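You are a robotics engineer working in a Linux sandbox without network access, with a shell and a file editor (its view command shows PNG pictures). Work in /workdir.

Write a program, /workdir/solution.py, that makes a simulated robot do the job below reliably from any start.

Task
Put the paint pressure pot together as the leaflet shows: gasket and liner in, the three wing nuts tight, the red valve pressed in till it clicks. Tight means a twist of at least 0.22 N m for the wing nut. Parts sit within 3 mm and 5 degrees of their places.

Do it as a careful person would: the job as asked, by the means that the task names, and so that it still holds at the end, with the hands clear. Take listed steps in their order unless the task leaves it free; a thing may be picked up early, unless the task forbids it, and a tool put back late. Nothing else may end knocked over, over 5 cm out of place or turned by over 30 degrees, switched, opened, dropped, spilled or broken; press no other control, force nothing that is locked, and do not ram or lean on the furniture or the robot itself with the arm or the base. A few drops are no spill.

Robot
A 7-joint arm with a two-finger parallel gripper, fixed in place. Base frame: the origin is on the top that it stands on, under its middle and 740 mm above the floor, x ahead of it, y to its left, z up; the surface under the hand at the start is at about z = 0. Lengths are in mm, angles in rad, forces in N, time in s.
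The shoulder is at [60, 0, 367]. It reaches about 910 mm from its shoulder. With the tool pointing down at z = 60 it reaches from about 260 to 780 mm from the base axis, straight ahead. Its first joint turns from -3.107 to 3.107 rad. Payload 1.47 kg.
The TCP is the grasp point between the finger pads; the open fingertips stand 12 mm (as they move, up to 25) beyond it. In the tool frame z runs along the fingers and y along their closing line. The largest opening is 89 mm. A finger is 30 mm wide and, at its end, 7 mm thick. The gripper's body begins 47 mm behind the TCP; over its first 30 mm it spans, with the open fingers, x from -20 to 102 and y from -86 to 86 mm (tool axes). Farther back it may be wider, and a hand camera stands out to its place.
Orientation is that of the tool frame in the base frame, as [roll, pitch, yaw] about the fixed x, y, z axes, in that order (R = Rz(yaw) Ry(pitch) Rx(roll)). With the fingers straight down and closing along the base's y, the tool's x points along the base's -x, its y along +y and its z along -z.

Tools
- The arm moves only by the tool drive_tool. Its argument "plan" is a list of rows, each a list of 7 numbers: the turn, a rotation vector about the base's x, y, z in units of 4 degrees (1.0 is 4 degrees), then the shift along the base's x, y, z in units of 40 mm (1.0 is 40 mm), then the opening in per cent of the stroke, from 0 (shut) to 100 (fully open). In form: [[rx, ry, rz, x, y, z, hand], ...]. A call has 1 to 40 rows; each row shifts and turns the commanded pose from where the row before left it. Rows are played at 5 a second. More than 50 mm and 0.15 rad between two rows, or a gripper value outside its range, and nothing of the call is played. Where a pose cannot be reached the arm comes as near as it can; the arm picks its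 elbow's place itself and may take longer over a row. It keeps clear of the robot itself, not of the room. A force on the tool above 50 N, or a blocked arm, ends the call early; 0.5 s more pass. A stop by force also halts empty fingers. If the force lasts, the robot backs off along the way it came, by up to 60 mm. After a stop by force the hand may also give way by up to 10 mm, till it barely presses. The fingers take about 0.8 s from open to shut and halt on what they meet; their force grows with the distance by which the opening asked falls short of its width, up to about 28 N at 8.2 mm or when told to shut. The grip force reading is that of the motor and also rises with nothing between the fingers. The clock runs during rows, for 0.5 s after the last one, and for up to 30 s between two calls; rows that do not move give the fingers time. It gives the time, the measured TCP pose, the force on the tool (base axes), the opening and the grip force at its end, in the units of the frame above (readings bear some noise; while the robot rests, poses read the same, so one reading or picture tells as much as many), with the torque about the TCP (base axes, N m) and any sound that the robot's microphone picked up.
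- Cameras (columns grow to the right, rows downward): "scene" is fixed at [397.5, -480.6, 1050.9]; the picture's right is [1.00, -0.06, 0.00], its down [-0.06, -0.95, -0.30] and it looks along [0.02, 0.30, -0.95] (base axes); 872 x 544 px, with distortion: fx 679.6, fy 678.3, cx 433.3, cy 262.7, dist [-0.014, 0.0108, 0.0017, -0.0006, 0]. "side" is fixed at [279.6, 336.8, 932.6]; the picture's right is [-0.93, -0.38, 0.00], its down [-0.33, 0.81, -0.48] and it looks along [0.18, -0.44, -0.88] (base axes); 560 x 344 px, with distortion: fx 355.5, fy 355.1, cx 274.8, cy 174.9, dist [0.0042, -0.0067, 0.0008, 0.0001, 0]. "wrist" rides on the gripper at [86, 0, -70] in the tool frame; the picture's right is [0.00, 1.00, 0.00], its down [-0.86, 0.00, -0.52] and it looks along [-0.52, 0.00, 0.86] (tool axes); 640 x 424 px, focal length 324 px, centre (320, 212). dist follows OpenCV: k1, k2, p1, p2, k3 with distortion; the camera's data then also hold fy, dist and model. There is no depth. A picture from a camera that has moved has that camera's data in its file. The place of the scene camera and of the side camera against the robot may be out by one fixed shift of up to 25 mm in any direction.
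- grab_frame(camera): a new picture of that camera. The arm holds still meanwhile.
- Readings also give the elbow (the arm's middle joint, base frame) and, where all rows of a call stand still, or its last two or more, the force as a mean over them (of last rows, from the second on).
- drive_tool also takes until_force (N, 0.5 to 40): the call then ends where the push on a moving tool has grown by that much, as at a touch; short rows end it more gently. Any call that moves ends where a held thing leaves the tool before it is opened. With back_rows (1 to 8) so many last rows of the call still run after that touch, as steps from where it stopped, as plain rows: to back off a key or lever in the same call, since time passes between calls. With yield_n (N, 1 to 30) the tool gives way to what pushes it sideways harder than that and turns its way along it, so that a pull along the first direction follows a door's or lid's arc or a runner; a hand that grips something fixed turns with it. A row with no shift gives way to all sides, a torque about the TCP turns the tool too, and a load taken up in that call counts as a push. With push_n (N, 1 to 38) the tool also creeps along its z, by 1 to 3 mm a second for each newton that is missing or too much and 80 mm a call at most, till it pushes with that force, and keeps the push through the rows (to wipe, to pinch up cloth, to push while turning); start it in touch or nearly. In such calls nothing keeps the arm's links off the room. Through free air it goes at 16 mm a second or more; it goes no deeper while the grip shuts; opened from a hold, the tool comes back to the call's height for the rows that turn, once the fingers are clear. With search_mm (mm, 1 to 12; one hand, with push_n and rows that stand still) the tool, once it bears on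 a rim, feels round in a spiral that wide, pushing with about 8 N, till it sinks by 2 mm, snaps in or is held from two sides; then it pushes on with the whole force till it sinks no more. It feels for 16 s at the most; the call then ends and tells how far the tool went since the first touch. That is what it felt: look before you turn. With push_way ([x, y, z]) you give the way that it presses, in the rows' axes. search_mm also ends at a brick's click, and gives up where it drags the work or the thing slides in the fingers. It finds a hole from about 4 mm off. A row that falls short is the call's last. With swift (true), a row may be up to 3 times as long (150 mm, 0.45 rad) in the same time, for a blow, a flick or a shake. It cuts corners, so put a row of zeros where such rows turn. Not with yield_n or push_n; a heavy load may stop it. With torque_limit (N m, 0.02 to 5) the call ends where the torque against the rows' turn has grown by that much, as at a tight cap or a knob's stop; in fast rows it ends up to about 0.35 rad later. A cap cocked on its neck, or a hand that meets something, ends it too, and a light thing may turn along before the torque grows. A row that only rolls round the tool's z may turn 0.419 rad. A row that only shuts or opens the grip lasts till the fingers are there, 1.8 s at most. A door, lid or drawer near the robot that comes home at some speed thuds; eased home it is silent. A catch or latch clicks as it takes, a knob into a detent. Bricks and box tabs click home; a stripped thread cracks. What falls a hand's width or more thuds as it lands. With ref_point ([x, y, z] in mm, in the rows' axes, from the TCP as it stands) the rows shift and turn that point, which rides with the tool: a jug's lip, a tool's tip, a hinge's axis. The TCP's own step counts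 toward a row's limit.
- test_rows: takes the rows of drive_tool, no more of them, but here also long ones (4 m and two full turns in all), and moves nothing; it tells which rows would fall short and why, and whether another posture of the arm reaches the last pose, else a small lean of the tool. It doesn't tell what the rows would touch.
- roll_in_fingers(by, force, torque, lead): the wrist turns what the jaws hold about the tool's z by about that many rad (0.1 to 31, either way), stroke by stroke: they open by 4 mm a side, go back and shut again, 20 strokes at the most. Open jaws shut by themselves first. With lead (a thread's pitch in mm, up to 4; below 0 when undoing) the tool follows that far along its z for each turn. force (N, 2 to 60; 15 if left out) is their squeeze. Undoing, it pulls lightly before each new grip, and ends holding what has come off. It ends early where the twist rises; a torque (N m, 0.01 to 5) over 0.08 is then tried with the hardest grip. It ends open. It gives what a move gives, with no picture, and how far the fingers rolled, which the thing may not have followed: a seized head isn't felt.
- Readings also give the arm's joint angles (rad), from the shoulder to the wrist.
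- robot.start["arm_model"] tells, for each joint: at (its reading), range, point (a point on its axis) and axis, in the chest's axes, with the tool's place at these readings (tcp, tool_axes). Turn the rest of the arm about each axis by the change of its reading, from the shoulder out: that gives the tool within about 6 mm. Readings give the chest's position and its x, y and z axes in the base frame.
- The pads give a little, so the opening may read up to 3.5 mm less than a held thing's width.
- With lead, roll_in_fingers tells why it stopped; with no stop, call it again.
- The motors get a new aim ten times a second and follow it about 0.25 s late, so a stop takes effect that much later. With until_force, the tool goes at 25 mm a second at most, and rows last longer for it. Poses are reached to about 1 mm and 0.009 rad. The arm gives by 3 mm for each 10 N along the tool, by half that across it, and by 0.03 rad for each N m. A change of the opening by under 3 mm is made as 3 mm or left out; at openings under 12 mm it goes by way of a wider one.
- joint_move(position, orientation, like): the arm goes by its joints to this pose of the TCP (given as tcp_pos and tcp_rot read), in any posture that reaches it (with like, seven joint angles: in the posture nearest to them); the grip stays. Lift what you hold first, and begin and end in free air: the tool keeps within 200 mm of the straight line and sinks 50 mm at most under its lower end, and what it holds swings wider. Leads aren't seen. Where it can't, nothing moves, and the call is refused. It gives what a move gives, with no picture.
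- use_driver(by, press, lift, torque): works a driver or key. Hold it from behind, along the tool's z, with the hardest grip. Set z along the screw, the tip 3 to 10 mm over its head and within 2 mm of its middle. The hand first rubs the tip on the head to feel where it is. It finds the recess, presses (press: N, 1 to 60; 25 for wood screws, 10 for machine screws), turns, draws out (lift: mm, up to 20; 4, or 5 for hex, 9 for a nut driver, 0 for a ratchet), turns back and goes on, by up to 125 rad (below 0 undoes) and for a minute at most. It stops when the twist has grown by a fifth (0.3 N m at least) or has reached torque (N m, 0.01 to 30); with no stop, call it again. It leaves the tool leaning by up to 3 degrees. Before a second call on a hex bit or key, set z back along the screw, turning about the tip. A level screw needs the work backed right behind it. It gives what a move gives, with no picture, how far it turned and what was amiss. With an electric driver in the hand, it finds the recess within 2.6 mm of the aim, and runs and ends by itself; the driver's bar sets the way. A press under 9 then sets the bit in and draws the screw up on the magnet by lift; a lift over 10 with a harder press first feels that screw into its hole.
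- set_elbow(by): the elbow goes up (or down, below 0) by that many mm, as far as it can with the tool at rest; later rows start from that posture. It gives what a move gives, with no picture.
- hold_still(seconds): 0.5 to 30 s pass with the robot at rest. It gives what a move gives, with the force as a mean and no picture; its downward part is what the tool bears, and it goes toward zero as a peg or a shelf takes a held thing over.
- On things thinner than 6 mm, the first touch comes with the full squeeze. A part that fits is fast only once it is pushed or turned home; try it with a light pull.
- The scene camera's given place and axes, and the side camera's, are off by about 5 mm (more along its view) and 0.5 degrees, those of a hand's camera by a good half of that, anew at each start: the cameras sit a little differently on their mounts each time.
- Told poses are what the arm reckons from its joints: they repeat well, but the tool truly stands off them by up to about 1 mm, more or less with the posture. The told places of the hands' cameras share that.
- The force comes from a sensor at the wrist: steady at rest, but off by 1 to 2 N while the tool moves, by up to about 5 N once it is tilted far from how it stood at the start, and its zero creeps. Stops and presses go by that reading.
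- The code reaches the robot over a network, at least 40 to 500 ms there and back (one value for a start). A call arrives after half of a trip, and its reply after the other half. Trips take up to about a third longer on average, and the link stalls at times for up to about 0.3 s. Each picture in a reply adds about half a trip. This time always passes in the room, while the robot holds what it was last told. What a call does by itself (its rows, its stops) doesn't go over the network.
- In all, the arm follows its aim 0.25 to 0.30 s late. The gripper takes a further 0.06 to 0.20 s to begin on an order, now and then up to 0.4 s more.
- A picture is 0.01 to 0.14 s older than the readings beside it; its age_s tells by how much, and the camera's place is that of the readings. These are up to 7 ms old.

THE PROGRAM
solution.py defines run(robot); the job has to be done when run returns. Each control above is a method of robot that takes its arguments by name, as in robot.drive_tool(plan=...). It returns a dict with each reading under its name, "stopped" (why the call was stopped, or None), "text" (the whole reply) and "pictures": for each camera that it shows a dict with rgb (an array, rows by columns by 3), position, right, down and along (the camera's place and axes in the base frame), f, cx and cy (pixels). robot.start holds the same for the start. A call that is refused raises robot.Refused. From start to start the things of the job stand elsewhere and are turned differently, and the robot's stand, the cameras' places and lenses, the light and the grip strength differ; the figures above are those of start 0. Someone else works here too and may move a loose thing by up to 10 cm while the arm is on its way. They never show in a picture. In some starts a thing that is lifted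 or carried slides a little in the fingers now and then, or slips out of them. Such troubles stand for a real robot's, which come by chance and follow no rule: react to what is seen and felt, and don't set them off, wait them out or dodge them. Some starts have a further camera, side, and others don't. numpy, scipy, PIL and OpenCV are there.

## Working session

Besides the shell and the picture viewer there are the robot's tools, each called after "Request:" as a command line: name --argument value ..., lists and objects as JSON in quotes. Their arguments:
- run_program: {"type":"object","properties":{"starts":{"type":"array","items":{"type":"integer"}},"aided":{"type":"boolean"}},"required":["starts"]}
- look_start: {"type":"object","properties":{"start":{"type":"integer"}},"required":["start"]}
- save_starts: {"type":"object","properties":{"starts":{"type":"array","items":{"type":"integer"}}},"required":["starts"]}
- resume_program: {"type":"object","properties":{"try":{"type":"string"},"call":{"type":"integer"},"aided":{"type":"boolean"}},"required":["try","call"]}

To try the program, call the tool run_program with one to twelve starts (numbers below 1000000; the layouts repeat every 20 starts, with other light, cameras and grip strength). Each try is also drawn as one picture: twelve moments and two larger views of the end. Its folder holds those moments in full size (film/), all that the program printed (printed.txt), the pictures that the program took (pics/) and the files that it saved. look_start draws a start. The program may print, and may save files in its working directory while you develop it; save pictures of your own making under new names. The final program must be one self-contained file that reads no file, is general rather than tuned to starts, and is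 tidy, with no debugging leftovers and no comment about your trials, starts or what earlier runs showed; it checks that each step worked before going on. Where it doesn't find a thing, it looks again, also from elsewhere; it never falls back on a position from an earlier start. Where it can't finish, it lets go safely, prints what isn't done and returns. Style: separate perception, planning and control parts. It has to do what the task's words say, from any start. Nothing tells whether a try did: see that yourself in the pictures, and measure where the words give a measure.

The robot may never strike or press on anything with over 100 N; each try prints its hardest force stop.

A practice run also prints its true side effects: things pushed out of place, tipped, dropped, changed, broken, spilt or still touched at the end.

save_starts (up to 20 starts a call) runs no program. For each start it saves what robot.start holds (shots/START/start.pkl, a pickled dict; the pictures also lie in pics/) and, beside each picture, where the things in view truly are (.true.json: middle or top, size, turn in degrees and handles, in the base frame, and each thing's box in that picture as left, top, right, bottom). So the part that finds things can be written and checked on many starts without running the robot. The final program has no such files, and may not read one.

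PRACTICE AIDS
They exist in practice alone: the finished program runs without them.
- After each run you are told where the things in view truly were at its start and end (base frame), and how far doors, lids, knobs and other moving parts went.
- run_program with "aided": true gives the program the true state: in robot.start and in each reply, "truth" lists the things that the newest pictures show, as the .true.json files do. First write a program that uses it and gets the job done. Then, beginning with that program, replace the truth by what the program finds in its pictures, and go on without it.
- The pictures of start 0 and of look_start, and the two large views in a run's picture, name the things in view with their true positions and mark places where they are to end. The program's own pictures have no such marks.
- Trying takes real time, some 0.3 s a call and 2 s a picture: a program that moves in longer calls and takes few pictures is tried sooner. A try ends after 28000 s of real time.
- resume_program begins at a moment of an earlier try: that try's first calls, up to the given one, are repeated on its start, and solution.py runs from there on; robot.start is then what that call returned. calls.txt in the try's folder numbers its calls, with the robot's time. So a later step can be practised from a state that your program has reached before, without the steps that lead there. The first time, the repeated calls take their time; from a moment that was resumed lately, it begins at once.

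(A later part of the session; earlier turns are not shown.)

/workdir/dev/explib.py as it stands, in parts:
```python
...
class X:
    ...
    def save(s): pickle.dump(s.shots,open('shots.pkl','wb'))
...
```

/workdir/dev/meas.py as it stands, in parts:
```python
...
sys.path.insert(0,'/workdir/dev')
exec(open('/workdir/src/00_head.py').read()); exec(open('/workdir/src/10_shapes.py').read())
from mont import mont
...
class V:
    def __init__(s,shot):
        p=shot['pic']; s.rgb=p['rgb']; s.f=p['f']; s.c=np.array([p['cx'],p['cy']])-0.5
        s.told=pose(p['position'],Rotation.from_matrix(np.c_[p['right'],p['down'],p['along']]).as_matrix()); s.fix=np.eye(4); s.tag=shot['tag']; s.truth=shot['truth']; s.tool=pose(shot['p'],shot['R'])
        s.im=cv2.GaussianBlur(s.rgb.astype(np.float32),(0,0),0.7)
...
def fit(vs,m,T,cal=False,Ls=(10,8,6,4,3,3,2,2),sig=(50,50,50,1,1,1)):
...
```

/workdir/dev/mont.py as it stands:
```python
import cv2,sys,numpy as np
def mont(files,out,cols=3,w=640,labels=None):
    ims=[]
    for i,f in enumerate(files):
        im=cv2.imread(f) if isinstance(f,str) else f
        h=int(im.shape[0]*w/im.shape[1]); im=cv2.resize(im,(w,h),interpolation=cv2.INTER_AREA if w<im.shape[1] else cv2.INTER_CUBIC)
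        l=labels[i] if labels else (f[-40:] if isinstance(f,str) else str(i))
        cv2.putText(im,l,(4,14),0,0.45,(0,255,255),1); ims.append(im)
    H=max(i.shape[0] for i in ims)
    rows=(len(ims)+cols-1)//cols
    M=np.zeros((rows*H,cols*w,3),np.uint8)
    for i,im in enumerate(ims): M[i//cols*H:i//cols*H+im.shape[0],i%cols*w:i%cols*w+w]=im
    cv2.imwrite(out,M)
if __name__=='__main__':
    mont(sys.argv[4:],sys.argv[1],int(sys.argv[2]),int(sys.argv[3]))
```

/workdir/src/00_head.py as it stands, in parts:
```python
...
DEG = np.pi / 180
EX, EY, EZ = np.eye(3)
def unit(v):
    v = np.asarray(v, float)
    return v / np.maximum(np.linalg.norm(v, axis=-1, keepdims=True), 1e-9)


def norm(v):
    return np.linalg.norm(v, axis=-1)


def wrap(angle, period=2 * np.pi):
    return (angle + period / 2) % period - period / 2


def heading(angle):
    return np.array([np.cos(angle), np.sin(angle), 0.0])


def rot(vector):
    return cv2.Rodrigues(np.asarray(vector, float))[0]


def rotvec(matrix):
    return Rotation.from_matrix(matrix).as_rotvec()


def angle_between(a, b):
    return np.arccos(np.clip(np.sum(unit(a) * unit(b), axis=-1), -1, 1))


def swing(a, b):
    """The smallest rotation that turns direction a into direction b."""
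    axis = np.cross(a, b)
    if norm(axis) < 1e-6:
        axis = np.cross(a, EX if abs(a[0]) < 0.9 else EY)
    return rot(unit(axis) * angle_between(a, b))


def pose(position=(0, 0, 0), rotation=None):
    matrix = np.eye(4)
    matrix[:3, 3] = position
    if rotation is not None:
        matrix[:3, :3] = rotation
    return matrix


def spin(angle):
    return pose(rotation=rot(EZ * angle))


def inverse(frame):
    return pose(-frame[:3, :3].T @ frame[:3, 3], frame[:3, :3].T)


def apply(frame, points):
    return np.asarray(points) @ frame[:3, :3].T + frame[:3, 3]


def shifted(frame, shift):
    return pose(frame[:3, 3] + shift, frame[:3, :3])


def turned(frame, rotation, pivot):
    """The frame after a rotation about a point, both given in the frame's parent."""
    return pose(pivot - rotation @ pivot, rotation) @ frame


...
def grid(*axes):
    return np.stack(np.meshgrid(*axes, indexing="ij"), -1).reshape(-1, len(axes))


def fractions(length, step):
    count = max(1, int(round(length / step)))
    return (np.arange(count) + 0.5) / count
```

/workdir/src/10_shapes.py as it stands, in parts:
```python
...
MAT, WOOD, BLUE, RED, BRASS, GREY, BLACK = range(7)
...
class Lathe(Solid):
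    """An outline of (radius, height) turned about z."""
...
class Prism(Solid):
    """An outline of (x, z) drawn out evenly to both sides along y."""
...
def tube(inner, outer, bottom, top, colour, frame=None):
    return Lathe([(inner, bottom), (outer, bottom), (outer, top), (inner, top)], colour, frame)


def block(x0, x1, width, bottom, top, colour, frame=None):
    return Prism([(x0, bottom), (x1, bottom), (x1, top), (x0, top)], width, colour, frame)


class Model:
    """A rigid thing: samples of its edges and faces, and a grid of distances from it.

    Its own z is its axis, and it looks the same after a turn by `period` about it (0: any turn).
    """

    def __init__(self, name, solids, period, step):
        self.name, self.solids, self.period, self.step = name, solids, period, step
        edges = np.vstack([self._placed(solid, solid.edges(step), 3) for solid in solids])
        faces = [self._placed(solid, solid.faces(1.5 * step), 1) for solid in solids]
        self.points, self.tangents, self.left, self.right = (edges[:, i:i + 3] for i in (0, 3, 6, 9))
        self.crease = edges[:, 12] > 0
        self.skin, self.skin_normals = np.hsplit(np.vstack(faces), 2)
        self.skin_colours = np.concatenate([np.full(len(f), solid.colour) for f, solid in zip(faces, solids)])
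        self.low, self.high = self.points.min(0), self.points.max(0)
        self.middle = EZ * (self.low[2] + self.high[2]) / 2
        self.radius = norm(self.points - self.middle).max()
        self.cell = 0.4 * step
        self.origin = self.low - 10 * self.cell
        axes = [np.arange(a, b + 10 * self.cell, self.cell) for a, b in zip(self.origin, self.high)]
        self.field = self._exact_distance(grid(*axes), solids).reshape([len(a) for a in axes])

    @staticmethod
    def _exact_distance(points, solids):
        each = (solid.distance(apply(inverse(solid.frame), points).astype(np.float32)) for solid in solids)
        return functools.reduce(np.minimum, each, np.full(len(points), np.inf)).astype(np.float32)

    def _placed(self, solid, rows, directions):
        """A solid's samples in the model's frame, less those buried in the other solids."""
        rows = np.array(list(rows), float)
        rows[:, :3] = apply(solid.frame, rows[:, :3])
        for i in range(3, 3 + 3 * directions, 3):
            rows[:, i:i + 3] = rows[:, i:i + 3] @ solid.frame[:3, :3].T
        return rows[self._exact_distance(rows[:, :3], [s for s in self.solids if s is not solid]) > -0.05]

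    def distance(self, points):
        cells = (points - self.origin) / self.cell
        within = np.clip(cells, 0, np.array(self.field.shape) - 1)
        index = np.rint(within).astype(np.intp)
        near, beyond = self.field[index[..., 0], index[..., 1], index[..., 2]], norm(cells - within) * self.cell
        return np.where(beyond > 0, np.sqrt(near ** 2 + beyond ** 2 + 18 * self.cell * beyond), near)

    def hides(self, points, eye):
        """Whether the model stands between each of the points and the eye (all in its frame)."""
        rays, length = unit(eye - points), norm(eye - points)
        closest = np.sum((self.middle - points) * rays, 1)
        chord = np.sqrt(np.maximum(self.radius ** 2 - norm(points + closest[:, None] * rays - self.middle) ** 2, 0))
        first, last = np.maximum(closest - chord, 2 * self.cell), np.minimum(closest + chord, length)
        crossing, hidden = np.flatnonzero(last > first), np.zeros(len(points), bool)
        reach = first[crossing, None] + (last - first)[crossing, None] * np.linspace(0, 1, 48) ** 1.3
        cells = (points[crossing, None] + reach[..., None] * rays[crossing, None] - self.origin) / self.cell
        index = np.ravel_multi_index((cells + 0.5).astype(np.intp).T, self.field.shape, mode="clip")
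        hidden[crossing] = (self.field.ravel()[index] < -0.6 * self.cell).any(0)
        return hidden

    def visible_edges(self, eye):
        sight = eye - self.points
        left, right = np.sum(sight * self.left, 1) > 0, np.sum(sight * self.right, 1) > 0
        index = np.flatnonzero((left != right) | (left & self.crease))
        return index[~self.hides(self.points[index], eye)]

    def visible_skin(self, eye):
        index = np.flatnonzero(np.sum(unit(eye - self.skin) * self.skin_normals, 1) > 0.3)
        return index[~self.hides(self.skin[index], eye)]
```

View /workdir/tmp/a.jpg

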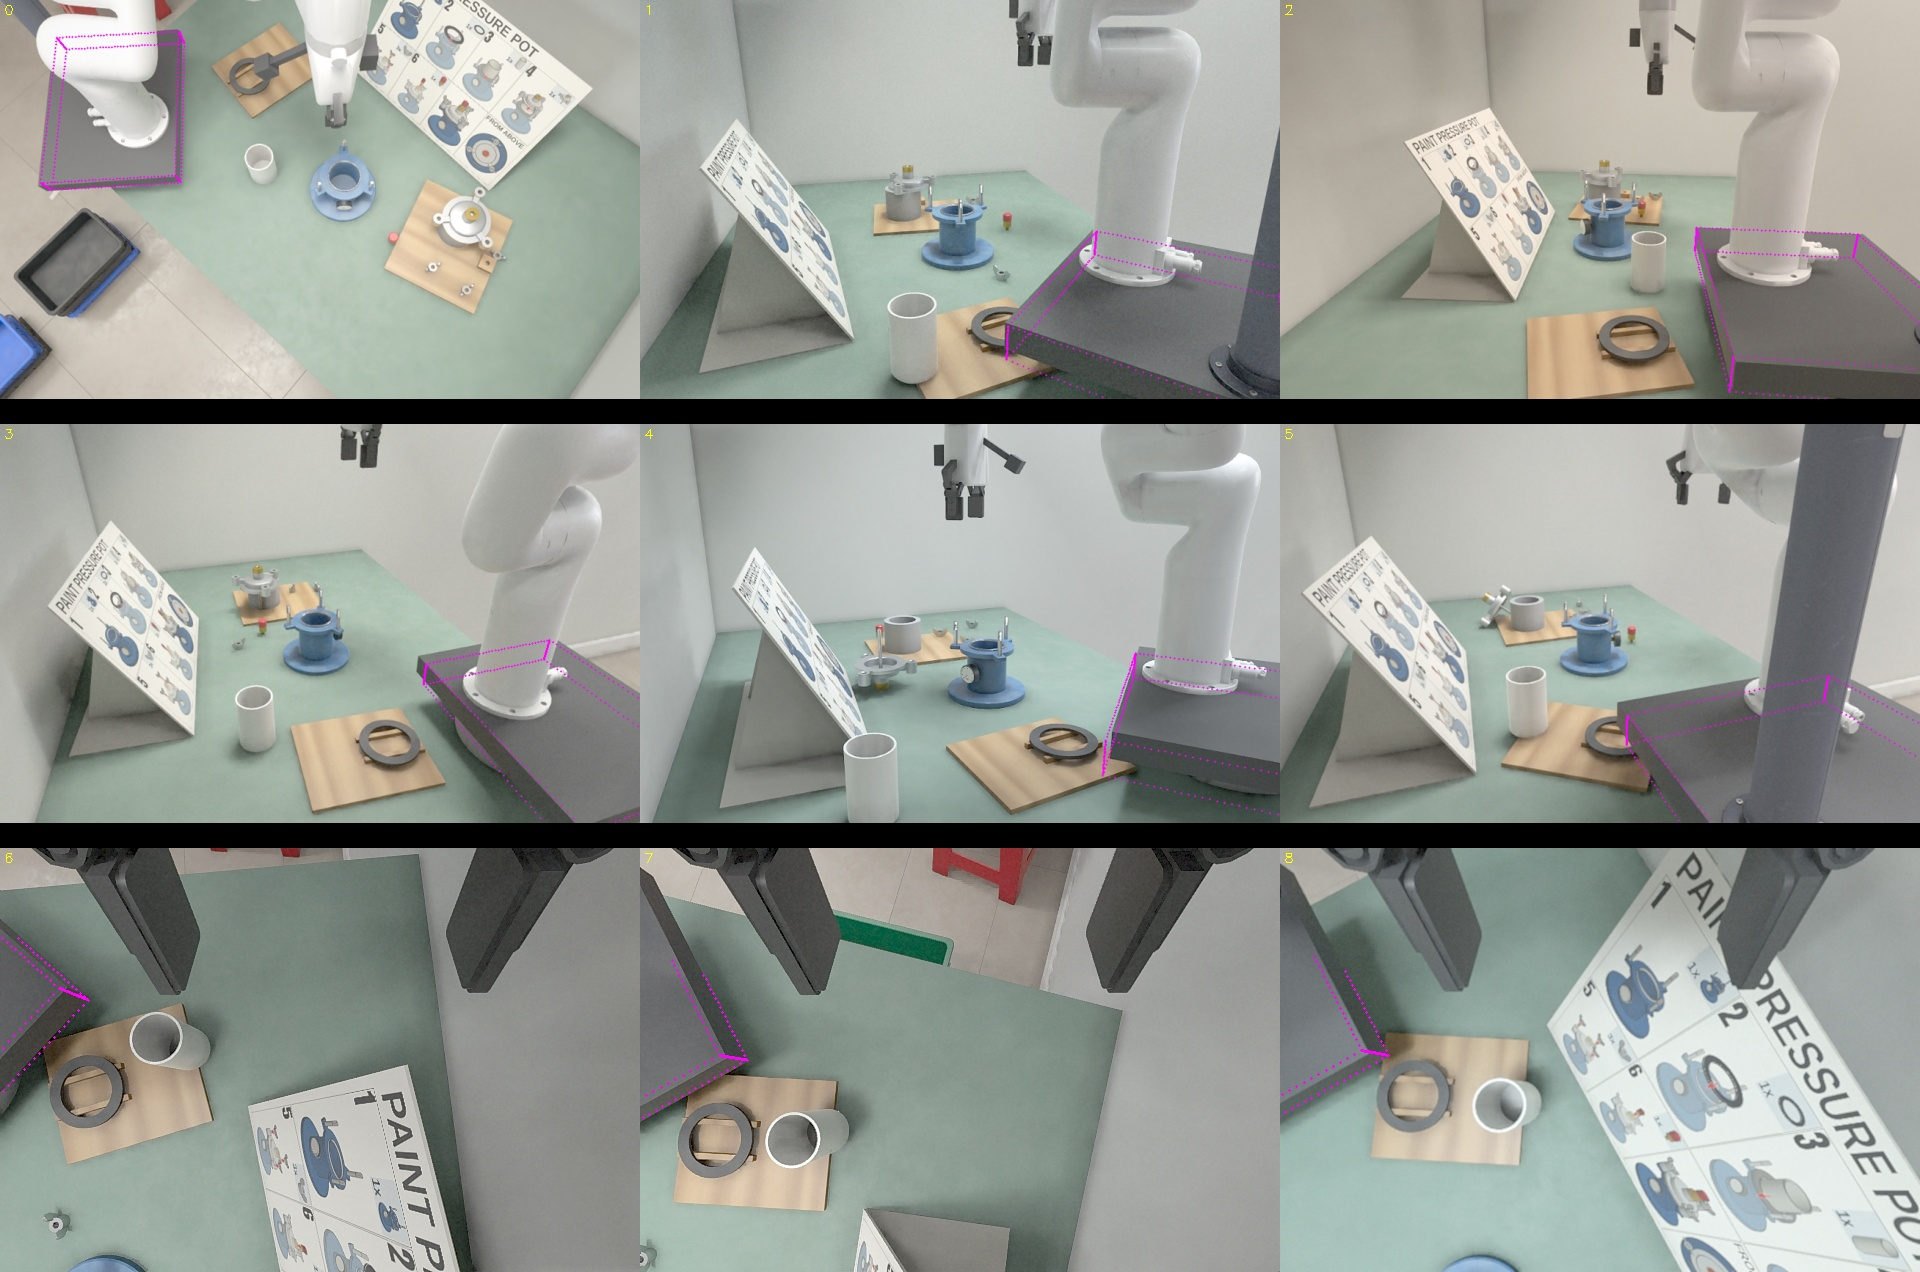

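```bash
cd /workdir && cp src/10_shapes.py dev/shapes_old.py && sed -i "s#/workdir/src/10_shapes.py#/workdir/dev/shapes_old.py#" dev/meas.py && python3 - <<'EOF'
s=open('src/10_shapes.py').read()
s=s[:s.index('class Model:')]
s+='''class Model:
    """A rigid thing: samples of its edges and faces, and a grid of distances from it.

    Its own z is its axis, and it looks the same after a turn by `period` about it (0: any turn).
    `tilts` are the angles of that axis from the vertical at which it may come to rest.
    """

    def __init__(self, name, solids, period, step, tilts=()):
        self.name, self.solids, self.step = name, solids, step
        self.period, self.tilts, self.colour = period * DEG, np.array(tilts) * DEG, solids[0].colour
        edges = np.vstack([self._placed(solid, solid.edges(step), 3) for solid in solids])
        faces = [self._placed(solid, solid.faces(1.5 * step), 1) for solid in solids]
        self.points, self.tangents, self.left, self.right = (edges[:, i:i + 3] for i in (0, 3, 6, 9))
        self.crease = edges[:, 12] > 0
        self.skin, self.skin_normals = np.hsplit(np.vstack(faces), 2)
        self.skin_colours = np.concatenate([np.full(len(f), solid.colour) for f, solid in zip(faces, solids)])
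        self.hull = thinned(np.vstack([self.points[self.crease], self.skin]), 2 * step)
        self.low, self.high = self.points.min(0), self.points.max(0)
        self.middle = EZ * (self.low[2] + self.high[2]) / 2
        self.radius = norm(self.points - self.middle).max()
        self.cell = 0.4 * step
        self.origin = self.low - 10 * self.cell
        axes = [np.arange(a, b + 10 * self.cell, self.cell) for a, b in zip(self.origin, self.high)]
        self.field = self._exact_distance(grid(*axes), solids).reshape([len(a) for a in axes])
        self._templates = {}

    @staticmethod
    def _exact_distance(points, solids):
        each = (solid.distance(apply(inverse(solid.frame), points).astype(np.float32)) for solid in solids)
        return functools.reduce(np.minimum, each, np.full(len(points), np.inf)).astype(np.float32)

    def _placed(self, solid, rows, directions):
        """A solid's samples in the model's frame, less those buried in the other solids."""
        rows = np.array(list(rows), float)
        rows[:, :3] = apply(solid.frame, rows[:, :3])
        for i in range(3, 3 + 3 * directions, 3):
            rows[:, i:i + 3] = rows[:, i:i + 3] @ solid.frame[:3, :3].T
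        return rows[self._exact_distance(rows[:, :3], [s for s in self.solids if s is not solid]) > -0.05]

    def distance(self, points):
        cells = (points - self.origin) / self.cell
        within = np.clip(cells, 0, np.array(self.field.shape) - 1)
        near = ndimage.map_coordinates(self.field, within.T, order=1)
        beyond = norm(cells - within) * self.cell
        return np.where(beyond > 0, np.sqrt(near ** 2 + beyond ** 2 + 18 * self.cell * beyond), near)

    def _hides(self, points, eye):
        """Whether the model stands between each of the points and the eye (all in its frame)."""
        starts = ((points - self.origin) / self.cell + 0.5).astype(np.float32).T
        rays, hidden = unit(eye - points).astype(np.float32).T, np.zeros(len(points), bool)
        gone, live = np.full(len(points), 2, np.float32), np.arange(len(points))
        while len(live):
            cells = (starts[:, live] + gone[live] * rays[:, live]).astype(np.intp)
            room = self.field.ravel()[np.ravel_multi_index(cells, self.field.shape, mode="clip")] / self.cell
            hidden[live] = room < -0.2
            gone[live] += np.maximum(room, 1)
            live = live[(room >= -0.2) & (gone[live] < 2 * self.radius / self.cell)]
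        return hidden

    def visible_edges(self, eye):
        sight = eye - self.points
        left, right = np.sum(sight * self.left, 1) > 0, np.sum(sight * self.right, 1) > 0
        index = np.flatnonzero((left != right) | (left & self.crease))
        lifted = self.points[index] + 0.7 * self.cell * unit(self.left[index] + self.right[index])
        return index[~self._hides(lifted, eye)]

    def visible_skin(self, eye):
        index = np.flatnonzero(np.sum(unit(eye - self.skin) * self.skin_normals, 1) > 0.4)
        return index[~self._hides(self.skin[index] + 0.7 * self.cell * self.skin_normals[index], eye)]

    def template(self, direction):
        """Rows of point, tangent and colour (-1 for an edge) as seen from about that direction."""
        if direction not in self._templates:
            eye = self.middle + unit(direction) * (250 + 2 * self.radius)
            edges, skin = spread(self.visible_edges(eye), 90), spread(self.visible_skin(eye), 30)
            self._templates[direction] = np.vstack([
                np.c_[self.points[edges], self.tangents[edges], -np.ones(len(edges))],
                np.c_[self.skin[skin], self.skin_normals[skin], self.skin_colours[skin]]]).astype(np.float32)
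        return self._templates[direction]

    def rotations(self, tilts, step):
        """Rotations, about `step` apart, that give the axis these tilts."""
        spins = self.period * fractions(self.period, step)
        return np.array([rot(heading(2 * np.pi * share) * angle) @ rot(EZ * turn) for angle in tilts
                         for share in fractions(2 * np.pi * np.sin(angle), step) for turn in spins])

    def resting(self, rotation):
        """The pose with this rotation that has the middle over the origin and the lowest point level with it."""
        x, y, _ = -rotation @ self.middle
        return pose((x, y, -(self.hull @ rotation[2]).min()), rotation)


@dataclass(eq=False)
class Thing:
    """A model at a pose, with the share (0 to 1) to which the pictures bore that out."""
    model: Model
    pose: np.ndarray
    support: float = 0.0

    @property
    def middle(self):
        return apply(self.pose, self.model.middle)

    @property
    def hull(self):
        return apply(self.pose, self.model.hull)

    def distance(self, points):
        return self.model.distance(apply(inverse(self.pose), points))


STUD_CIRCLE, STUD_TOP, LUG_HEIGHT, PITCH = 58.0, 135.5, 21.9, 1.25
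SPOKES = [spin(angle * DEG) for angle in (90, 210, 330)]
STUDS = [spoke @ pose((STUD_CIRCLE, 0, 0)) for spoke in SPOKES]
WING = [(8.98, 0.3), (18.2, 11.7), (18.3, 19.6), (14.7, 21.8), (10.2, 20.7), (7.65, 12.6)]
LID_STAND = pose((0, 38, 77.6))

POT = Model("pot", [
    Lathe([(0, 0), (70, 0), (70, 12.5), (36, 12.5), (36, 84), (49, 84), (49, 91.7), (31, 91.7), (31, 17), (0, 17)],
          BLUE),
    Lathe([(31, 91.7), (33.3, 91.7), (31.1, 95.8)], GREY),
    *(block(45, 66.7, 17.5, 85, 90.5, BLUE, spoke) for spoke in SPOKES),
    *(tube(0, 3.8, 90.5, STUD_TOP, GREY, stud) for stud in STUDS)], 120, 3.5)
GASKET = Model("gasket", [tube(33.9, 48, 0, 4.4, BLACK)], 0, 3, (10, 20, 30, 45))
LINER = Model("liner", [Lathe([(0, 0), (29.05, 0), (29.05, 90.5), (26.3, 90.5), (26.3, 3), (0, 3)], GREY)],
              0, 3, (12, 25, 80, 90, 100, 168, 180))
LID = Model("lid", [
    Lathe([(0, 18.8), (31.7, 18.8), (31.7, 0), (48, 0), (48, 5.9), (35, 5.9), (35, 18.9), (13, 23.5), (13, 38),
           (0, 38)], GREY),
    tube(5.5, 12.9, 38, 49.9, BRASS),
    tube(0, 3.45, -65, 18.8, GREY),
    *(block(33, 50, 11.7, 6, 16.6, GREY, spoke) for spoke in SPOKES),
    *(tube(4.4, 10.5, 0, LUG_HEIGHT, GREY, stud) for stud in STUDS)], 120, 3.5, range(15, 181, 15))
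NUT = Model("wing nut", [tube(4, 9, 0, 12.8, GREY), Prism(WING, 3.5, GREY), Prism(WING, 3.5, GREY, spin(np.pi))],
            180, 1.5, (15, 30, 90))
VALVE = Model("valve", [
    Lathe([(0, 23), (9.8, 23), (9.8, 37.5), (7.5, 39.8), (0, 39.8)], RED),
    Lathe([(0, 0), (3.46, 0), (3.46, 10.4), (8.9, 10.4), (8.9, 23), (0, 23)], BRASS)], 0, 1.5, (15, 45, 70, 90, 110))
LID_BOARD = Model("lid board", [
    block(-99.5, 99.5, 219, 0, 8, WOOD), block(-15, 15, 30, 8, 21, WOOD, pose((83, -5, 0))),
    tube(30.6, 42, -69.6, 0, GREY, LID_STAND)], 360, 5)
GASKET_BOARD = Model("gasket board", [
    block(-84.5, 84.5, 199, 0, 8, WOOD),
    *(block(x - 3.8, x + 3.8, 99.5, 8, 17, WOOD, pose((0, -45.7, 0))) for x in (-22, 22))], 360, 5)
LEAFLET = Model("leaflet", [Prism([(-97.2, 4.5), (70, 0), (54.8, 264.5)], 421, GREY, spin(np.pi / 2))], 360, 12)
'''
open('src/10_shapes.py','w').write(s)
s=open('src/00_head.py').read().rstrip('\n')+'''


def spread(index, count):
    """So many entries, taken evenly from a list of indices."""
    return index[np.arange(count) * len(index) // count] if len(index) else np.zeros(count, int)


def thinned(points, cell):
    return points[np.unique(np.rint(points / cell), axis=0, return_index=True)[1]]


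'''
open('src/00_head.py','w').write(s)
EOF
cat > src/15_hand.py <<'EOF'


# ---- the robot's hand, in the tool frame ----

STROKE, FINGER_WIDTH = 89.0, 31.0
CAMERA = pose((86, 0, -70), np.array([[0, 1, 0], [-0.8558, 0, -0.5173], [-0.5173, 0, 0.8558]]).T)


def fingertip(opening):
    """How far the fingertips stand beyond the TCP; the fingers ride on swinging links."""
    return np.sqrt(55 ** 2 - (opening / 2 - 9) ** 2) - 29.8


def finger_boxes(opening):
    """Both fingers as boxes, each given by its ranges in x, y and z."""
    tip, pad, half = fingertip(opening), opening / 2, FINGER_WIDTH / 2
    return [((-half, half), sorted((side * pad, side * (pad + thickness))), (tip - rear, tip - front))
            for side in (-1, 1) for thickness, front, rear in ((7.5, 0, 17), (11.5, 17, 39), (20, 39, 50), (42, 50, 75))]
EOF
cat > src/20_see.py <<'EOF'


# ======================================================================================
# Perception
# ======================================================================================

DIRECTIONS = 8
FREE = (30, 30, 30, 0.5, 0.5, 0.5)
LEVEL = (30, 30, 0.05, 1e-4, 1e-4, 0.5)


class Camera:
    """What is learnt about the hand camera: the error of its told place, and the mat's colour in it."""

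    def __init__(self):
        self.error, self.mat = np.eye(4), None

    def learn_mat(self, views):
        tints = np.vstack([view.tint[::4, ::4].reshape(-1, 2) for view in views])
        self.mat = np.median(tints[(tints[:, 0] < -0.08) & (tints[:, 1] < 0.05)], 0)


class View:
    """One picture of the hand camera."""

    def __init__(self, picture, camera, tool, opening):
        axes = Rotation.from_matrix(np.c_[picture["right"], picture["down"], picture["along"]]).as_matrix()
        self.told, self.camera, self.tool, self.opening = pose(picture["position"], axes), camera, tool, opening
        self.focal, self.centre = picture["f"], np.array([picture["cx"], picture["cy"]]) - 0.5
        self.image = cv2.GaussianBlur(picture["rgb"].astype(np.float32), (0, 0), 0.7)
        self.size = np.array(self.image.shape[1::-1])

    @property
    def frame(self):
        return self.told @ self.camera.error

    @property
    def eye(self):
        return self.frame[:3, 3]

    @property
    def tint(self):
        """Red and blue against green, as logarithms."""
        logs = np.log(self.image + 8)
        return logs[..., ::2] - logs[..., 1:2]

    def project(self, points):
        local = apply(inverse(self.frame), points)
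        depth = np.maximum(local[..., 2], 10)
        return local[..., :2] * (self.focal / depth)[..., None] + self.centre, depth

    def shows(self, point, radius=0):
        pixel, depth = self.project(point)
        return depth > radius + 10 and np.all(np.abs(pixel - self.centre) < self.size / 2 + radius * self.focal / depth)

    @functools.cached_property
    def colours(self):
        """For each colour, the pixels that may be of it."""
        red, blue = np.moveaxis(self.tint - self.camera.mat + MAT_TINT, -1, 0)
        return classify(red, blue, self.image.mean(-1))

    @functools.cached_property
    def misfit(self):
        """Per pixel, the distance (quarter pixels) from an edge of each direction, then 0 or 255 for each colour."""
        dx, dy = (cv2.Sobel(self.image, -1, *order, scale=1 / 8) for order in ((1, 0), (0, 1)))
        xx, yy, xy = (cv2.GaussianBlur((a * b).sum(-1), (3, 3), 0.6) for a, b in ((dx, dx), (dy, dy), (dx, dy)))
        strength, across = np.sqrt(np.hypot(xx - yy, 2 * xy)), np.arctan2(2 * xy, xx - yy) / 2
        floor = 1.2 + 2.5 * np.median(strength[::3, ::3])
        ridge = cv2.Canny(*((32 * strength * part(across)).astype(np.int16) for part in (np.cos, np.sin)),
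                          32 * floor, 48 * floor, L2gradient=True) > 0
        strength, across = strength[ridge], across[ridge]
        planes, cross = [], cv2.getStructuringElement(cv2.MORPH_CROSS, (3, 3))
        for i in range(DIRECTIONS):
            off = np.abs(wrap(across - i * np.pi / DIRECTIONS, np.pi))
            plane = np.full(ridge.shape, 255, np.uint8)
            plane[ridge] = np.where(off < 22 * DEG, np.clip(6 - 2 * strength / floor, 0, 4), 255)
            for _ in range(24):
                plane = cv2.min(plane, cv2.min(cv2.add(cv2.erode(plane, cross), 4), cv2.add(cv2.erode(plane, None), 6)))
            planes.append(plane)
        return np.dstack(planes + [np.where(self.colours, 0, 255).astype(np.uint8)])

    def cover(self, things):
        """Per pixel, the depth behind which these things or the fingers hide whatever is there."""
        depths = np.full(self.size[::-1], np.inf, np.float32)
        for thing in things:
            if self.shows(thing.middle, thing.model.radius / 2) or thing.model is LEAFLET:
                pixels, depth = self.project(apply(thing.pose, thing.model.skin[thing.model.skin_colours != WOOD]))
                inside = np.all((pixels >= 0) & (pixels <= self.size - 1), 1)
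                if inside.any():
                    dots, (x, y) = np.full_like(depths, np.inf), np.rint(pixels[inside]).astype(int).T
                    np.minimum.at(dots, (y, x), depth[inside] + 2 * thing.model.step)
                    width = int(0.75 * thing.model.step * self.focal / np.percentile(depth[inside], 10) + 1)
                    depths = np.minimum(depths, cv2.erode(dots, np.ones((2 * width + 1,) * 2, np.uint8)))
        for box in finger_boxes(self.opening):
            corners = grid(*box)
            for part in (corners, corners[4:]):
                pixels, depth = self.project(apply(self.tool, part))
                mask = cv2.fillConvexPoly(np.zeros(depths.shape, np.uint8), cv2.convexHull(pixels.astype(np.int32)), 1)
                np.minimum(depths, depth.max(), out=depths, where=cv2.dilate(mask, None, iterations=3) > 0)
        return depths

    def unhidden(self, cover, pixels, depth):
        x, y = np.moveaxis(np.clip(np.rint(pixels), 0, self.size - 1).astype(int), -1, 0)
        return np.all((pixels > 3) & (pixels < self.size - 4), -1) & (depth < cover[y, x])

    def normals(self, points, tangents):
        along = unit(self.project(points + 0.1 * tangents)[0] - self.project(points)[0])
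        return along[..., ::-1] * [1, -1]

    def nearest_edges(self, pixels, normals, reach):
        """How far along each normal the likeliest edge lies, and a weight for it."""
        steps, profile = np.arange(-reach - 1, reach + 1.01, 0.5), 0
        line = (pixels[:, None] + steps[:, None] * normals[:, None]).astype(np.float32)
        for aside in (-0.7, 0.7):
            beside = line + (aside * normals[:, None, ::-1] * [1, -1]).astype(np.float32)
            profile = profile + cv2.remap(self.image, beside, None, cv2.INTER_CUBIC, borderMode=cv2.BORDER_REPLICATE)
        slope, steps = norm(profile[:, 2:] - profile[:, :-2]) / 2, steps[2:-2]
        before, here, after = slope[:, :-2], slope[:, 1:-1], slope[:, 2:]
        merit = ((here >= before) & (here > after) & (here > 4)) * np.sqrt(here) * np.exp(-1.5 * (steps / reach) ** 2)
        best = np.arange(len(pixels)), merit.argmax(1)
        before, here, after = before[best], here[best], after[best]
        offsets = steps[best[1]] + 0.25 * (before - after) / np.minimum(before - 2 * here + after, -1e-6)
        return offsets * (merit[best] > 0), np.minimum(1, here / 15) * (merit[best] > 0)


def direction_planes(normals):
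    return np.rint(np.arctan2(normals[..., 1], normals[..., 0]) * DIRECTIONS / np.pi).astype(int) % DIRECTIONS


class Finder:
    """Fits models to a set of views in which some other things are already known."""

    def __init__(self, views, known):
        self.views = [(view, view.cover(known)) for view in views]

    def _showing(self, model, middle):
        return [(view, cover) for view, cover in self.views if view.shows(middle, model.radius / 3)]

    @staticmethod
    def _edges(model, frame, view, cover):
        index = model.visible_edges(apply(inverse(frame), view.eye))
        return index[view.unhidden(cover, *view.project(apply(frame, model.points[index])))]

    def support(self, model, frame):
        """The share of the model's edges and colours that the views bear out at this pose."""
        found, sought = np.zeros(2), np.array([15.0, 3.0])
        for view, cover in self._showing(model, apply(frame, model.middle)):
            index = self._edges(model, frame, view, cover)
            points = apply(frame, model.points[index])
            x, y = np.rint(view.project(points)[0]).astype(int).T
            planes = direction_planes(view.normals(points, model.tangents[index] @ frame[:3, :3].T))
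            edges = np.clip(1.5 - view.misfit[y, x, planes] / 8, 0, 1)
            index = model.visible_skin(apply(inverse(frame), view.eye))
            pixels, depth = view.project(apply(frame, model.skin[index]))
            seen = view.unhidden(cover, pixels, depth)
            x, y = np.rint(pixels[seen]).astype(int).T
            colours = view.colours[y, x, model.skin_colours[index[seen]]]
            found += edges.sum(), colours.sum()
            sought += len(edges), len(colours)
        self.parts = found / sought
        edges, colours = found / sought
        return edges * min(1.0, 0.4 + colours)

    def refine(self, model, start, reach, slack=FREE, calibrate=False):
        """Draws the model's edges onto the pictures' from up to `reach` mm off.

        `slack` is how far the pose may stray, in shift and turn; with `calibrate` the camera's error is fitted too.
        """
        frame, views = start, self._showing(model, apply(start, model.middle))
        stiffness = 4 / np.r_[slack, np.repeat([4, 0.008], 3) * (1 if calibrate else 1e-5)] ** 2
        for turn, share in enumerate((1, 1, 0.7, 0.5, 0.3, 0.15, 0, 0)):
            if turn % 3 == 0:
                samples = [self._edges(model, frame, view, cover) for view, cover in views]
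            rows = [self._equations(model, frame, view, index, share * reach)
                    for (view, _), index in zip(views, samples) if len(index)]
            if not rows:
                return Thing(model, start)
            rows, camera, middle = np.vstack(rows), views[0][0].camera, apply(frame, model.middle)
            jacobian, (offsets, weights, scales), change = rows[:, :12], rows[:, 12:].T, np.zeros(12)
            strayed = np.r_[middle - apply(start, model.middle), rotvec(frame[:3, :3] @ start[:3, :3].T),
                            calibrate * camera.error[:3, 3], calibrate * rotvec(camera.error[:3, :3])]
            for _ in range(4):
                weighted = jacobian.T * weights / (1 + ((offsets - jacobian @ change) / scales) ** 2)
                change = np.linalg.solve(weighted @ jacobian + np.diag(stiffness),
                                         weighted @ offsets - stiffness * strayed)
            frame = shifted(turned(frame, rot(change[3:6]), middle), change[:3])
            if calibrate:
                camera.error = camera.error @ pose(change[6:9], rot(change[9:]))
        return Thing(model, frame, self.support(model, frame))

    @staticmethod
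    def _equations(model, frame, view, index, reach):
        """Per edge sample: its motion across the edge with the pose and with the camera, offset, weight, scale."""
        points = apply(frame, model.points[index])
        pixels, depth = view.project(points)
        normals = view.normals(points, model.tangents[index] @ frame[:3, :3].T)
        reach = np.clip(np.rint(reach * view.focal / depth.mean()), 2, 16)
        offsets, weights = view.nearest_edges(pixels, normals, reach)
        local = apply(inverse(view.frame), points)
        pull = np.c_[normals, -np.sum(normals * local[:, :2], 1) / depth] * (view.focal / depth)[:, None]
        shift = pull @ view.frame[:3, :3].T
        return np.c_[shift, np.cross(points - apply(frame, model.middle), shift), -pull, -np.cross(local, pull),
                     offsets, weights, np.full(len(index), reach / 4)]

    def _colour_peaks(self, model, region, height, count):
        """The places in a region (x and y ranges) where the views agree on the most of the model's colour."""
        axes = [np.arange(low, high, model.radius / 6) for low, high in region]
        places = grid(*axes, [height])
        total, weight = np.zeros(len(places)), np.full(len(places), 0.5)
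        for view, cover in self.views:
            pixels, depth = view.project(places)
            seen = np.flatnonzero(np.all((pixels > 0) & (pixels < view.size), 1))
            free = cover > 1e6
            sums = cv2.integral(np.dstack([view.colours[..., model.colour] & free, free]).astype(np.uint8))
            shares = []
            for scale in (0.6, 1.6):
                half = (scale * model.radius * view.focal / depth[seen])[:, None]
                (x0, y0), (x1, y1) = (np.clip(pixels[seen] + 1 + d, 0, view.size).astype(int).T for d in (-half, half))
                shares.append((sums[y1, x1] - sums[y0, x1] - sums[y1, x0] + sums[y0, x0]) / (2 * half) ** 2)
            (inner, open_inner), (outer, open_outer) = shares[0].T, shares[1].T
            excess = inner / (open_inner + 0.05) - outer / (open_outer + 0.05)
            total[seen] += open_inner * np.sqrt(np.maximum(excess, 0))
            weight[seen] += open_inner
        merit = (total / weight).reshape(len(axes[0]), -1)
        peaks = np.flatnonzero((merit == ndimage.maximum_filter(merit, 7)) & (merit > 0.1))
        return places[peaks[np.argsort(-merit.ravel()[peaks])][:count]] * [1, 1, 0]

    def _evidence(self, model, frames, shifts, tolerance):
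        """How strongly the views speak for each of the poses (columns) under each of the shifts (rows)."""
        total, middles = np.zeros((len(shifts), len(frames))), frames[:, :3] @ np.r_[model.middle, 1]
        middle, axes = middles.mean(0), frames[:, :3, :3].transpose(0, 2, 1)
        for view, cover in self._showing(model, middle):
            directions = np.rint(4 * unit(np.einsum("nij,nj->ni", axes, view.eye - middles))).astype(int)
            samples = np.array([model.template(tuple(d)) for d in directions.tolist()])
            points = samples[..., :3] @ axes + frames[:, None, :3, 3]
            planes = direction_planes(view.normals(points, samples[..., 3:6] @ axes))
            planes = np.where(samples[..., 6] < 0, planes, DIRECTIONS + samples[..., 6].astype(int))
            pixel, depth = view.project(middle)
            pixels = np.clip(np.rint(view.project(points)[0]), -200, view.size + 200).astype(int)
            moves = np.clip(np.rint(view.project(middle + shifts)[0] - pixel), -200, 200).astype(int)
            low, high = pixels.min((0, 1)) + moves.min(0), pixels.max((0, 1)) + moves.max(0) + 1
            (x0, y0), (x1, y1) = np.clip(low, 0, view.size), np.clip(high, 0, view.size)
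            if x0 == x1 or y0 == y1:
                continue
            worth = 100 * np.clip(1 - np.arange(256) / 4 / min(1.5 + tolerance * view.focal / depth, 24), 0, 1) - 25
            table = np.zeros((*(high - low)[::-1], view.misfit.shape[2]), np.int8)
            table[y0 - low[1]:y1 - low[1], x0 - low[0]:x1 - low[0]] = (
                cv2.LUT(view.misfit[y0:y1, x0:x1], worth.astype(np.int8)) * (cover[y0:y1, x0:x1, None] > depth))
            strides = np.array([1, table.shape[1]]) * table.shape[2]
            index = (pixels - low) @ strides + planes
            for row, move in zip(total, moves @ strides):
                row += table.take(index + move).sum(1, dtype=np.int16)
        return total

    def search(self, model, frames, span, lifts=(0,), count=2):
        """The best few of these poses, each tried at shifts of up to `span` sideways and at the lifts."""
        step = model.radius / 10
        aside = np.arange(-round(span / step), round(span / step) + 1) * step
        shifts = grid(aside, aside, lifts)
        evidence, guesses = self._evidence(model, frames, shifts, 1.5 * step), []
        for index in np.argsort(-evidence, axis=None)[:400]:
            guess = shifted(frames[index % len(frames)], shifts[index // len(frames)])
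            if len(guesses) < count and all(mismatch(model, guess, other) > 3 * step for _, other in guesses):
                guesses.append((evidence.flat[index], guess))
        return guesses

    def find(self, model, region, lifts=(0,), tilts=(0,), places=2):
        """Fits of the model in a region, the best first; its lowest point is at about one of the lifts."""
        resting = [model.resting(r) for r in model.rotations(tilts, (10 if len(tilts) == 1 else 17) * DEG)]
        coloured = model.skin[(model.skin_colours == model.colour) & (model.skin_normals[:, 2] > -0.5), 2]
        height = np.median(lifts) + (coloured.mean() - model.low[2] if len(tilts) == 1 else model.radius / 2)
        guesses = []
        for place in self._colour_peaks(model, region, height, places):
            guesses += self.search(model, np.array([shifted(r, place) for r in resting]), model.radius / 2, lifts)
        guesses = sorted(guesses, key=lambda guess: -guess[0])[:2 + places // 2]
        slack = FREE if len(model.tilts) else LEVEL
        fits = [self.refine(model, guess, model.radius / 8, slack) for _, guess in guesses]
        return sorted(fits, key=lambda fit: -fit.support)


def mismatch(model, a, b):
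    """About how far the model's outline lies apart at two poses, given its symmetry."""
    relative = a[:3, :3].T @ b[:3, :3]
    twist = swing(relative[:, 2], EZ) @ relative
    twist = wrap(np.arctan2(twist[1, 0], twist[0, 0]), model.period) if model.period else 0
    turn = np.hypot(angle_between(relative[:, 2], EZ), twist)
    return np.hypot(norm(apply(a, model.middle) - apply(b, model.middle)), 0.7 * model.radius * turn)
EOF
cat > dev/data.py <<'EOF'
import sys,glob,pickle,time,os
sys.path.insert(0,'/workdir/dev')
os.environ['OPENBLAS_NUM_THREADS']='1'
_t=time.time()
for _f in sorted(glob.glob('/workdir/src/*.py')): exec(compile(open(_f).read(),_f,'exec'))
cv2.setNumThreads(1)
from mont import mont
np.set_printoptions(suppress=True,precision=2,linewidth=170)
ALL=[12]+[s for s in range(20,40) if s!=32]
FIX=pickle.load(open('/workdir/tmp/fix.pkl','rb'))
NAMES={'pressure pot':(POT,(0,0,68)),'black gasket':(GASKET,(0,0,2.6)),'cup':(LINER,(0,0,45.7)),'pot lid':(LID,(0,10,-8)),'nut':(NUT,(0,0,11.6)),'valve':(VALVE,(0,0,20)),'lid board':(LID_BOARD,(0,0,39)),'gasket board':(GASKET_BOARD,(0,0,8.7)),'leaflet':(LEAFLET,(0,0,133))}
def true_things(truths):
    o=[]
    for t in truths:
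        for n,(m,off) in NAMES.items():
            if t['name'].endswith(n):
                R=rot(EZ*t['yaw']*DEG)@rot(EX*t['tilt']*DEG*(t['tilt']==180)); th=Thing(m,pose(np.array(t['centre'])-R@off,R)); th.t=t; th.off=np.array(off,float)
                if not any(u.model is m and norm(u.middle-th.middle)<6 for u in o): o.append(th)
    return o
def load(s,fixed=True):
    d=s if isinstance(s,str) else sorted(glob.glob(f'/workdir/runs/00[4-7]_start{s}'))[0]
    cam=Camera(); vs=[]; T=[]
    if fixed: cam.error=FIX[s if not isinstance(s,str) else 0]
    for x in pickle.load(open(d+'/shots.pkl','rb')):
        if 'dist' in x['pic']: continue
        v=View(x['pic'],cam,pose(x['p'],x['R']),x['w']); v.tag=x['tag']; v.rgb=x['pic']['rgb']; v.truth=x['truth']; vs.append(v); T+=x['truth'] or []
    cam.learn_mat(vs[:9])
    return vs,true_things(T)
def overlay(v,things,size=480,pad=12,others=()):
    cov=v.cover(others)
    uv=np.vstack([v.project(apply(t.pose,t.model.points[Finder._edges(t.model,t.pose,v,cov)]))[0] for t in things]+[v.project(things[0].middle)[0][None]])
    c=(uv.min(0)+uv.max(0))/2; h=np.ptp(uv,axis=0).max()/2+pad; k=size/2/h
    M=np.array([[-k,0,size/2+k*c[0]],[0,-k,size/2+k*c[1]]]); im=cv2.warpAffine(v.rgb[:,:,::-1].copy(),M,(size,size),flags=cv2.INTER_CUBIC)
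    for p in uv@M[:,:2].T+M[:,2]: cv2.circle(im,(int(p[0]*16),int(p[1]*16)),16,(255,0,255),-1,cv2.LINE_AA,4)
    return im
EOF
cat > tmp/c.py <<'EOF'
import sys; sys.path.insert(0,'dev')
import time; t=time.time()
import data
from data import *
print('build',time.time()-t,[(m.name,len(m.points),len(m.skin),len(m.hull),m.field.size) for m,_ in NAMES.values()])
data.MAT_TINT=np.zeros(2)
rows=[]
for s in ALL:
    vs,T=load(s); mats=[]
    for v in vs[::2]:
        tint=v.tint-v.camera.mat; br=v.image.mean(-1); m=norm(tint)<0.08; mb=np.median(br[m]); mats.append(np.r_[np.median(tint[m],0),mb])
        for k,t in enumerate(T):
            if t.t['tilt'] or not v.shows(t.middle): continue
            cov=v.cover([u for u in T if u is not t]); i=t.model.visible_skin(apply(inverse(t.pose),v.eye)); i=spread(i,60); px,d=v.project(apply(t.pose,t.model.skin[i])); ok=v.unhidden(cov,px,d); x,y=np.rint(px[ok]).astype(int).T
            rows.append(np.c_[tint[y,x],br[y,x],br[y,x]*0+mb,t.model.skin_colours[i[ok]],x*0+[m for m,_ in NAMES.values()].index(t.model),x*0+s])
        P=grid(np.arange(300,700,30.),np.arange(-300,200,30.),[0]); P=P[np.min([t.distance(P) for t in T],0)>8]; px,d=v.project(P); ok=v.unhidden(v.cover(T),px,d); x,y=np.rint(px[ok]).astype(int).T
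        rows.append(np.c_[tint[y,x],br[y,x],br[y,x]*0+mb,x*0,x*0-1,x*0+s])
    print(s,vs[0].camera.mat,np.std(mats,0),np.min(mats,0)[2].round(),np.max(mats,0)[2].round())
np.save('tmp/col.npy',np.vstack(rows))
EOF
python3 tmp/c.py
```

```text
build 4.582425594329834 [('pot', 5234, 2961, 1691, 1684800), ('gasket', 440, 458, 298, 240000), ('liner', 3064, 1793, 785, 457056), ('lid', 4845, 1262, 627, 1146184), ('wing nut', 1052, 462, 264, 230850), ('valve', 1511, 563, 305, 244383), ('lid board', 1930, 2413, 1302, 920400), ('gasket board', 496, 1450, 756, 365400), ('leaflet', 227, 1081, 626, 451440)]
12 [-0.24 -0.08] [ 0.01  0.   13.29] 77.0 122.0
20 [-0.2 -0.1] [ 0.01  0.   16.53] 109.0 166.0
21 [-0.2  -0.12] [ 0.    0.   14.05] 65.0 114.0
22 [-0.21 -0.08] [ 0.01  0.   14.94] 102.0 163.0
23 [-0.22 -0.17] [ 0.    0.   13.36] 80.0 125.0
24 [-0.2  -0.17] [0.01 0.   9.1 ] 67.0 104.0
25 [-0.25 -0.09] [0.   0.   9.66] 85.0 117.0
26 [-0.24 -0.08] [ 0.01  0.   11.95] 85.0 126.0
27 [-0.27 -0.08] [ 0.    0.01 15.02] 81.0 140.0
28 [-0.14 -0.2 ] [0.   0.   7.09] 83.0 107.0
29 [-0.19 -0.15] [ 0.    0.   14.08] 79.0 127.0
30 [-0.24 -0.09] [ 0.    0.   11.31] 84.0 126.0
31 [-0.18 -0.14] [ 0.01  0.   12.2 ] 112.0 154.0
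33 [-0.19 -0.12] [ 0.01  0.   12.78] 85.0 126.0
34 [-0.24 -0.09] [ 0.   0.  12.5] 90.0 131.0
35 [-0.22 -0.13] [ 0.    0.   11.56] 94.0 133.0
36 [-0.25 -0.07] [ 0.01  0.   13.88] 69.0 120.0
37 [-0.23 -0.11] [ 0.    0.   11.79] 90.0 125.0
38 [-0.2  -0.15] [0.01 0.   9.05] 81.0 110.0
39 [-0.18 -0.12] [ 0.    0.   11.72] 103.0 138.0
```

```bash
cd /workdir && cat > tmp/c2.py <<'EOF'
import numpy as np,cv2,sys
sys.path.insert(0,'dev'); from mont import mont
np.set_printoptions(suppress=True,precision=2,linewidth=170)
R=np.load('tmp/col.npy'); names=['pot','gasket','cup','lid','nut','valve','lb','gb','leaf','mat']; cn='MAT WOOD BLUE RED BRASS GREY BLACK'.split()
w=np.median(R[(R[:,5]==2)][:,:2],0); print('white',w); R[:,:2]+=[-0.21,-0.12]
ims=[];lab=[]
for m,c in sorted({(int(a),int(b)) for a,b in R[:,[5,4]]}):
    r=R[(R[:,5]==m)&(R[:,4]==c)]
    print(names[m],cn[c],len(r),*[np.percentile(x,[3,15,50,85,97]) for x in (r[:,0],r[:,1],r[:,2]/r[:,3])])
    H=np.histogram2d(r[:,1],r[:,0],240,[[-1.4,1],[-1,1.4]])[0]; im=cv2.applyColorMap((255*np.log1p(H)/np.log1p(H).max()).astype(np.uint8),cv2.COLORMAP_INFERNO); im=cv2.resize(im,(480,480),interpolation=0)
    for x in range(0,480,40): im[x,::3]=90; im[::3,x]=90
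    im[280,::2]=255; im[::2,200]=255; ims.append(im); lab.append(names[m]+' '+cn[c])
mont(ims,'tmp/a.jpg',4,480,lab)
EOF
python3 tmp/c2.py
```

```text
white [0.2  0.06]
mat MAT 14072 [-0.24 -0.23 -0.21 -0.19  0.03] [-0.14 -0.13 -0.12 -0.11 -0.1 ] [0.62 0.86 1.08 1.23 1.51]
pot BLUE 5689 [-0.65 -0.51 -0.33 -0.14 -0.06] [0.04 0.16 0.28 0.4  0.53] [0.1  0.25 0.65 1.26 1.7 ]
pot GREY 463 [-0.49 -0.33 -0.06 -0.02 -0.01] [-0.1  -0.03  0.04  0.22  0.37] [0.33 0.5  0.72 1.23 1.74]
gasket BLACK 5606 [-0.04 -0.02 -0.01  0.08  0.18] [-0.23 -0.1  -0.01  0.    0.02] [0.15 0.31 0.48 0.77 0.89]
cup GREY 3742 [-0.1  -0.06 -0.01  0.    0.02] [-0.12 -0.09 -0.06 -0.03 -0.01] [0.42 0.62 0.93 1.48 2.35]
lid BRASS 319 [0.06 0.14 0.21 0.24 0.34] [-1.2  -1.12 -0.99 -0.72 -0.46] [0.18 0.38 0.51 0.68 0.93]
lid GREY 4998 [-0.08 -0.04 -0.03 -0.01  0.13] [-0.23 -0.08 -0.02  0.    0.01] [0.53 0.72 0.98 1.42 2.21]
nut GREY 20625 [-0.23 -0.13 -0.01  0.19  0.28] [-0.44 -0.29 -0.08 -0.02  0.  ] [0.32 0.54 0.8  1.24 2.11]
valve RED 5427 [0.37 0.67 1.09 1.28 1.36] [-0.48 -0.13  0.03  0.1   0.13] [0.38 0.45 0.68 1.02 1.48]
valve BRASS 1815 [-0.11 -0.    0.17  0.49  0.75] [-1.52 -1.19 -0.88 -0.51 -0.28] [0.27 0.37 0.49 0.6  0.72]
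lb WOOD 5470 [0.15 0.2  0.23 0.27 0.29] [-0.44 -0.41 -0.37 -0.3  -0.2 ] [0.45 0.75 1.1  1.39 1.63]
lb GREY 667 [-0.04 -0.02  0.03  0.06  0.1 ] [-0.16 -0.11 -0.06 -0.    0.01] [0.38 0.53 0.72 1.1  1.71]
gb WOOD 4059 [0.1  0.17 0.22 0.27 0.3 ] [-0.46 -0.41 -0.31 -0.23 -0.16] [0.26 0.65 1.07 1.62 1.89]
leaf GREY 801 [-0.36 -0.14 -0.01  0.    0.01] [-0.09 -0.07 -0.05  0.07  0.3 ] [0.42 0.78 1.3  1.82 2.15]
```

View /workdir/tmp/a.jpg

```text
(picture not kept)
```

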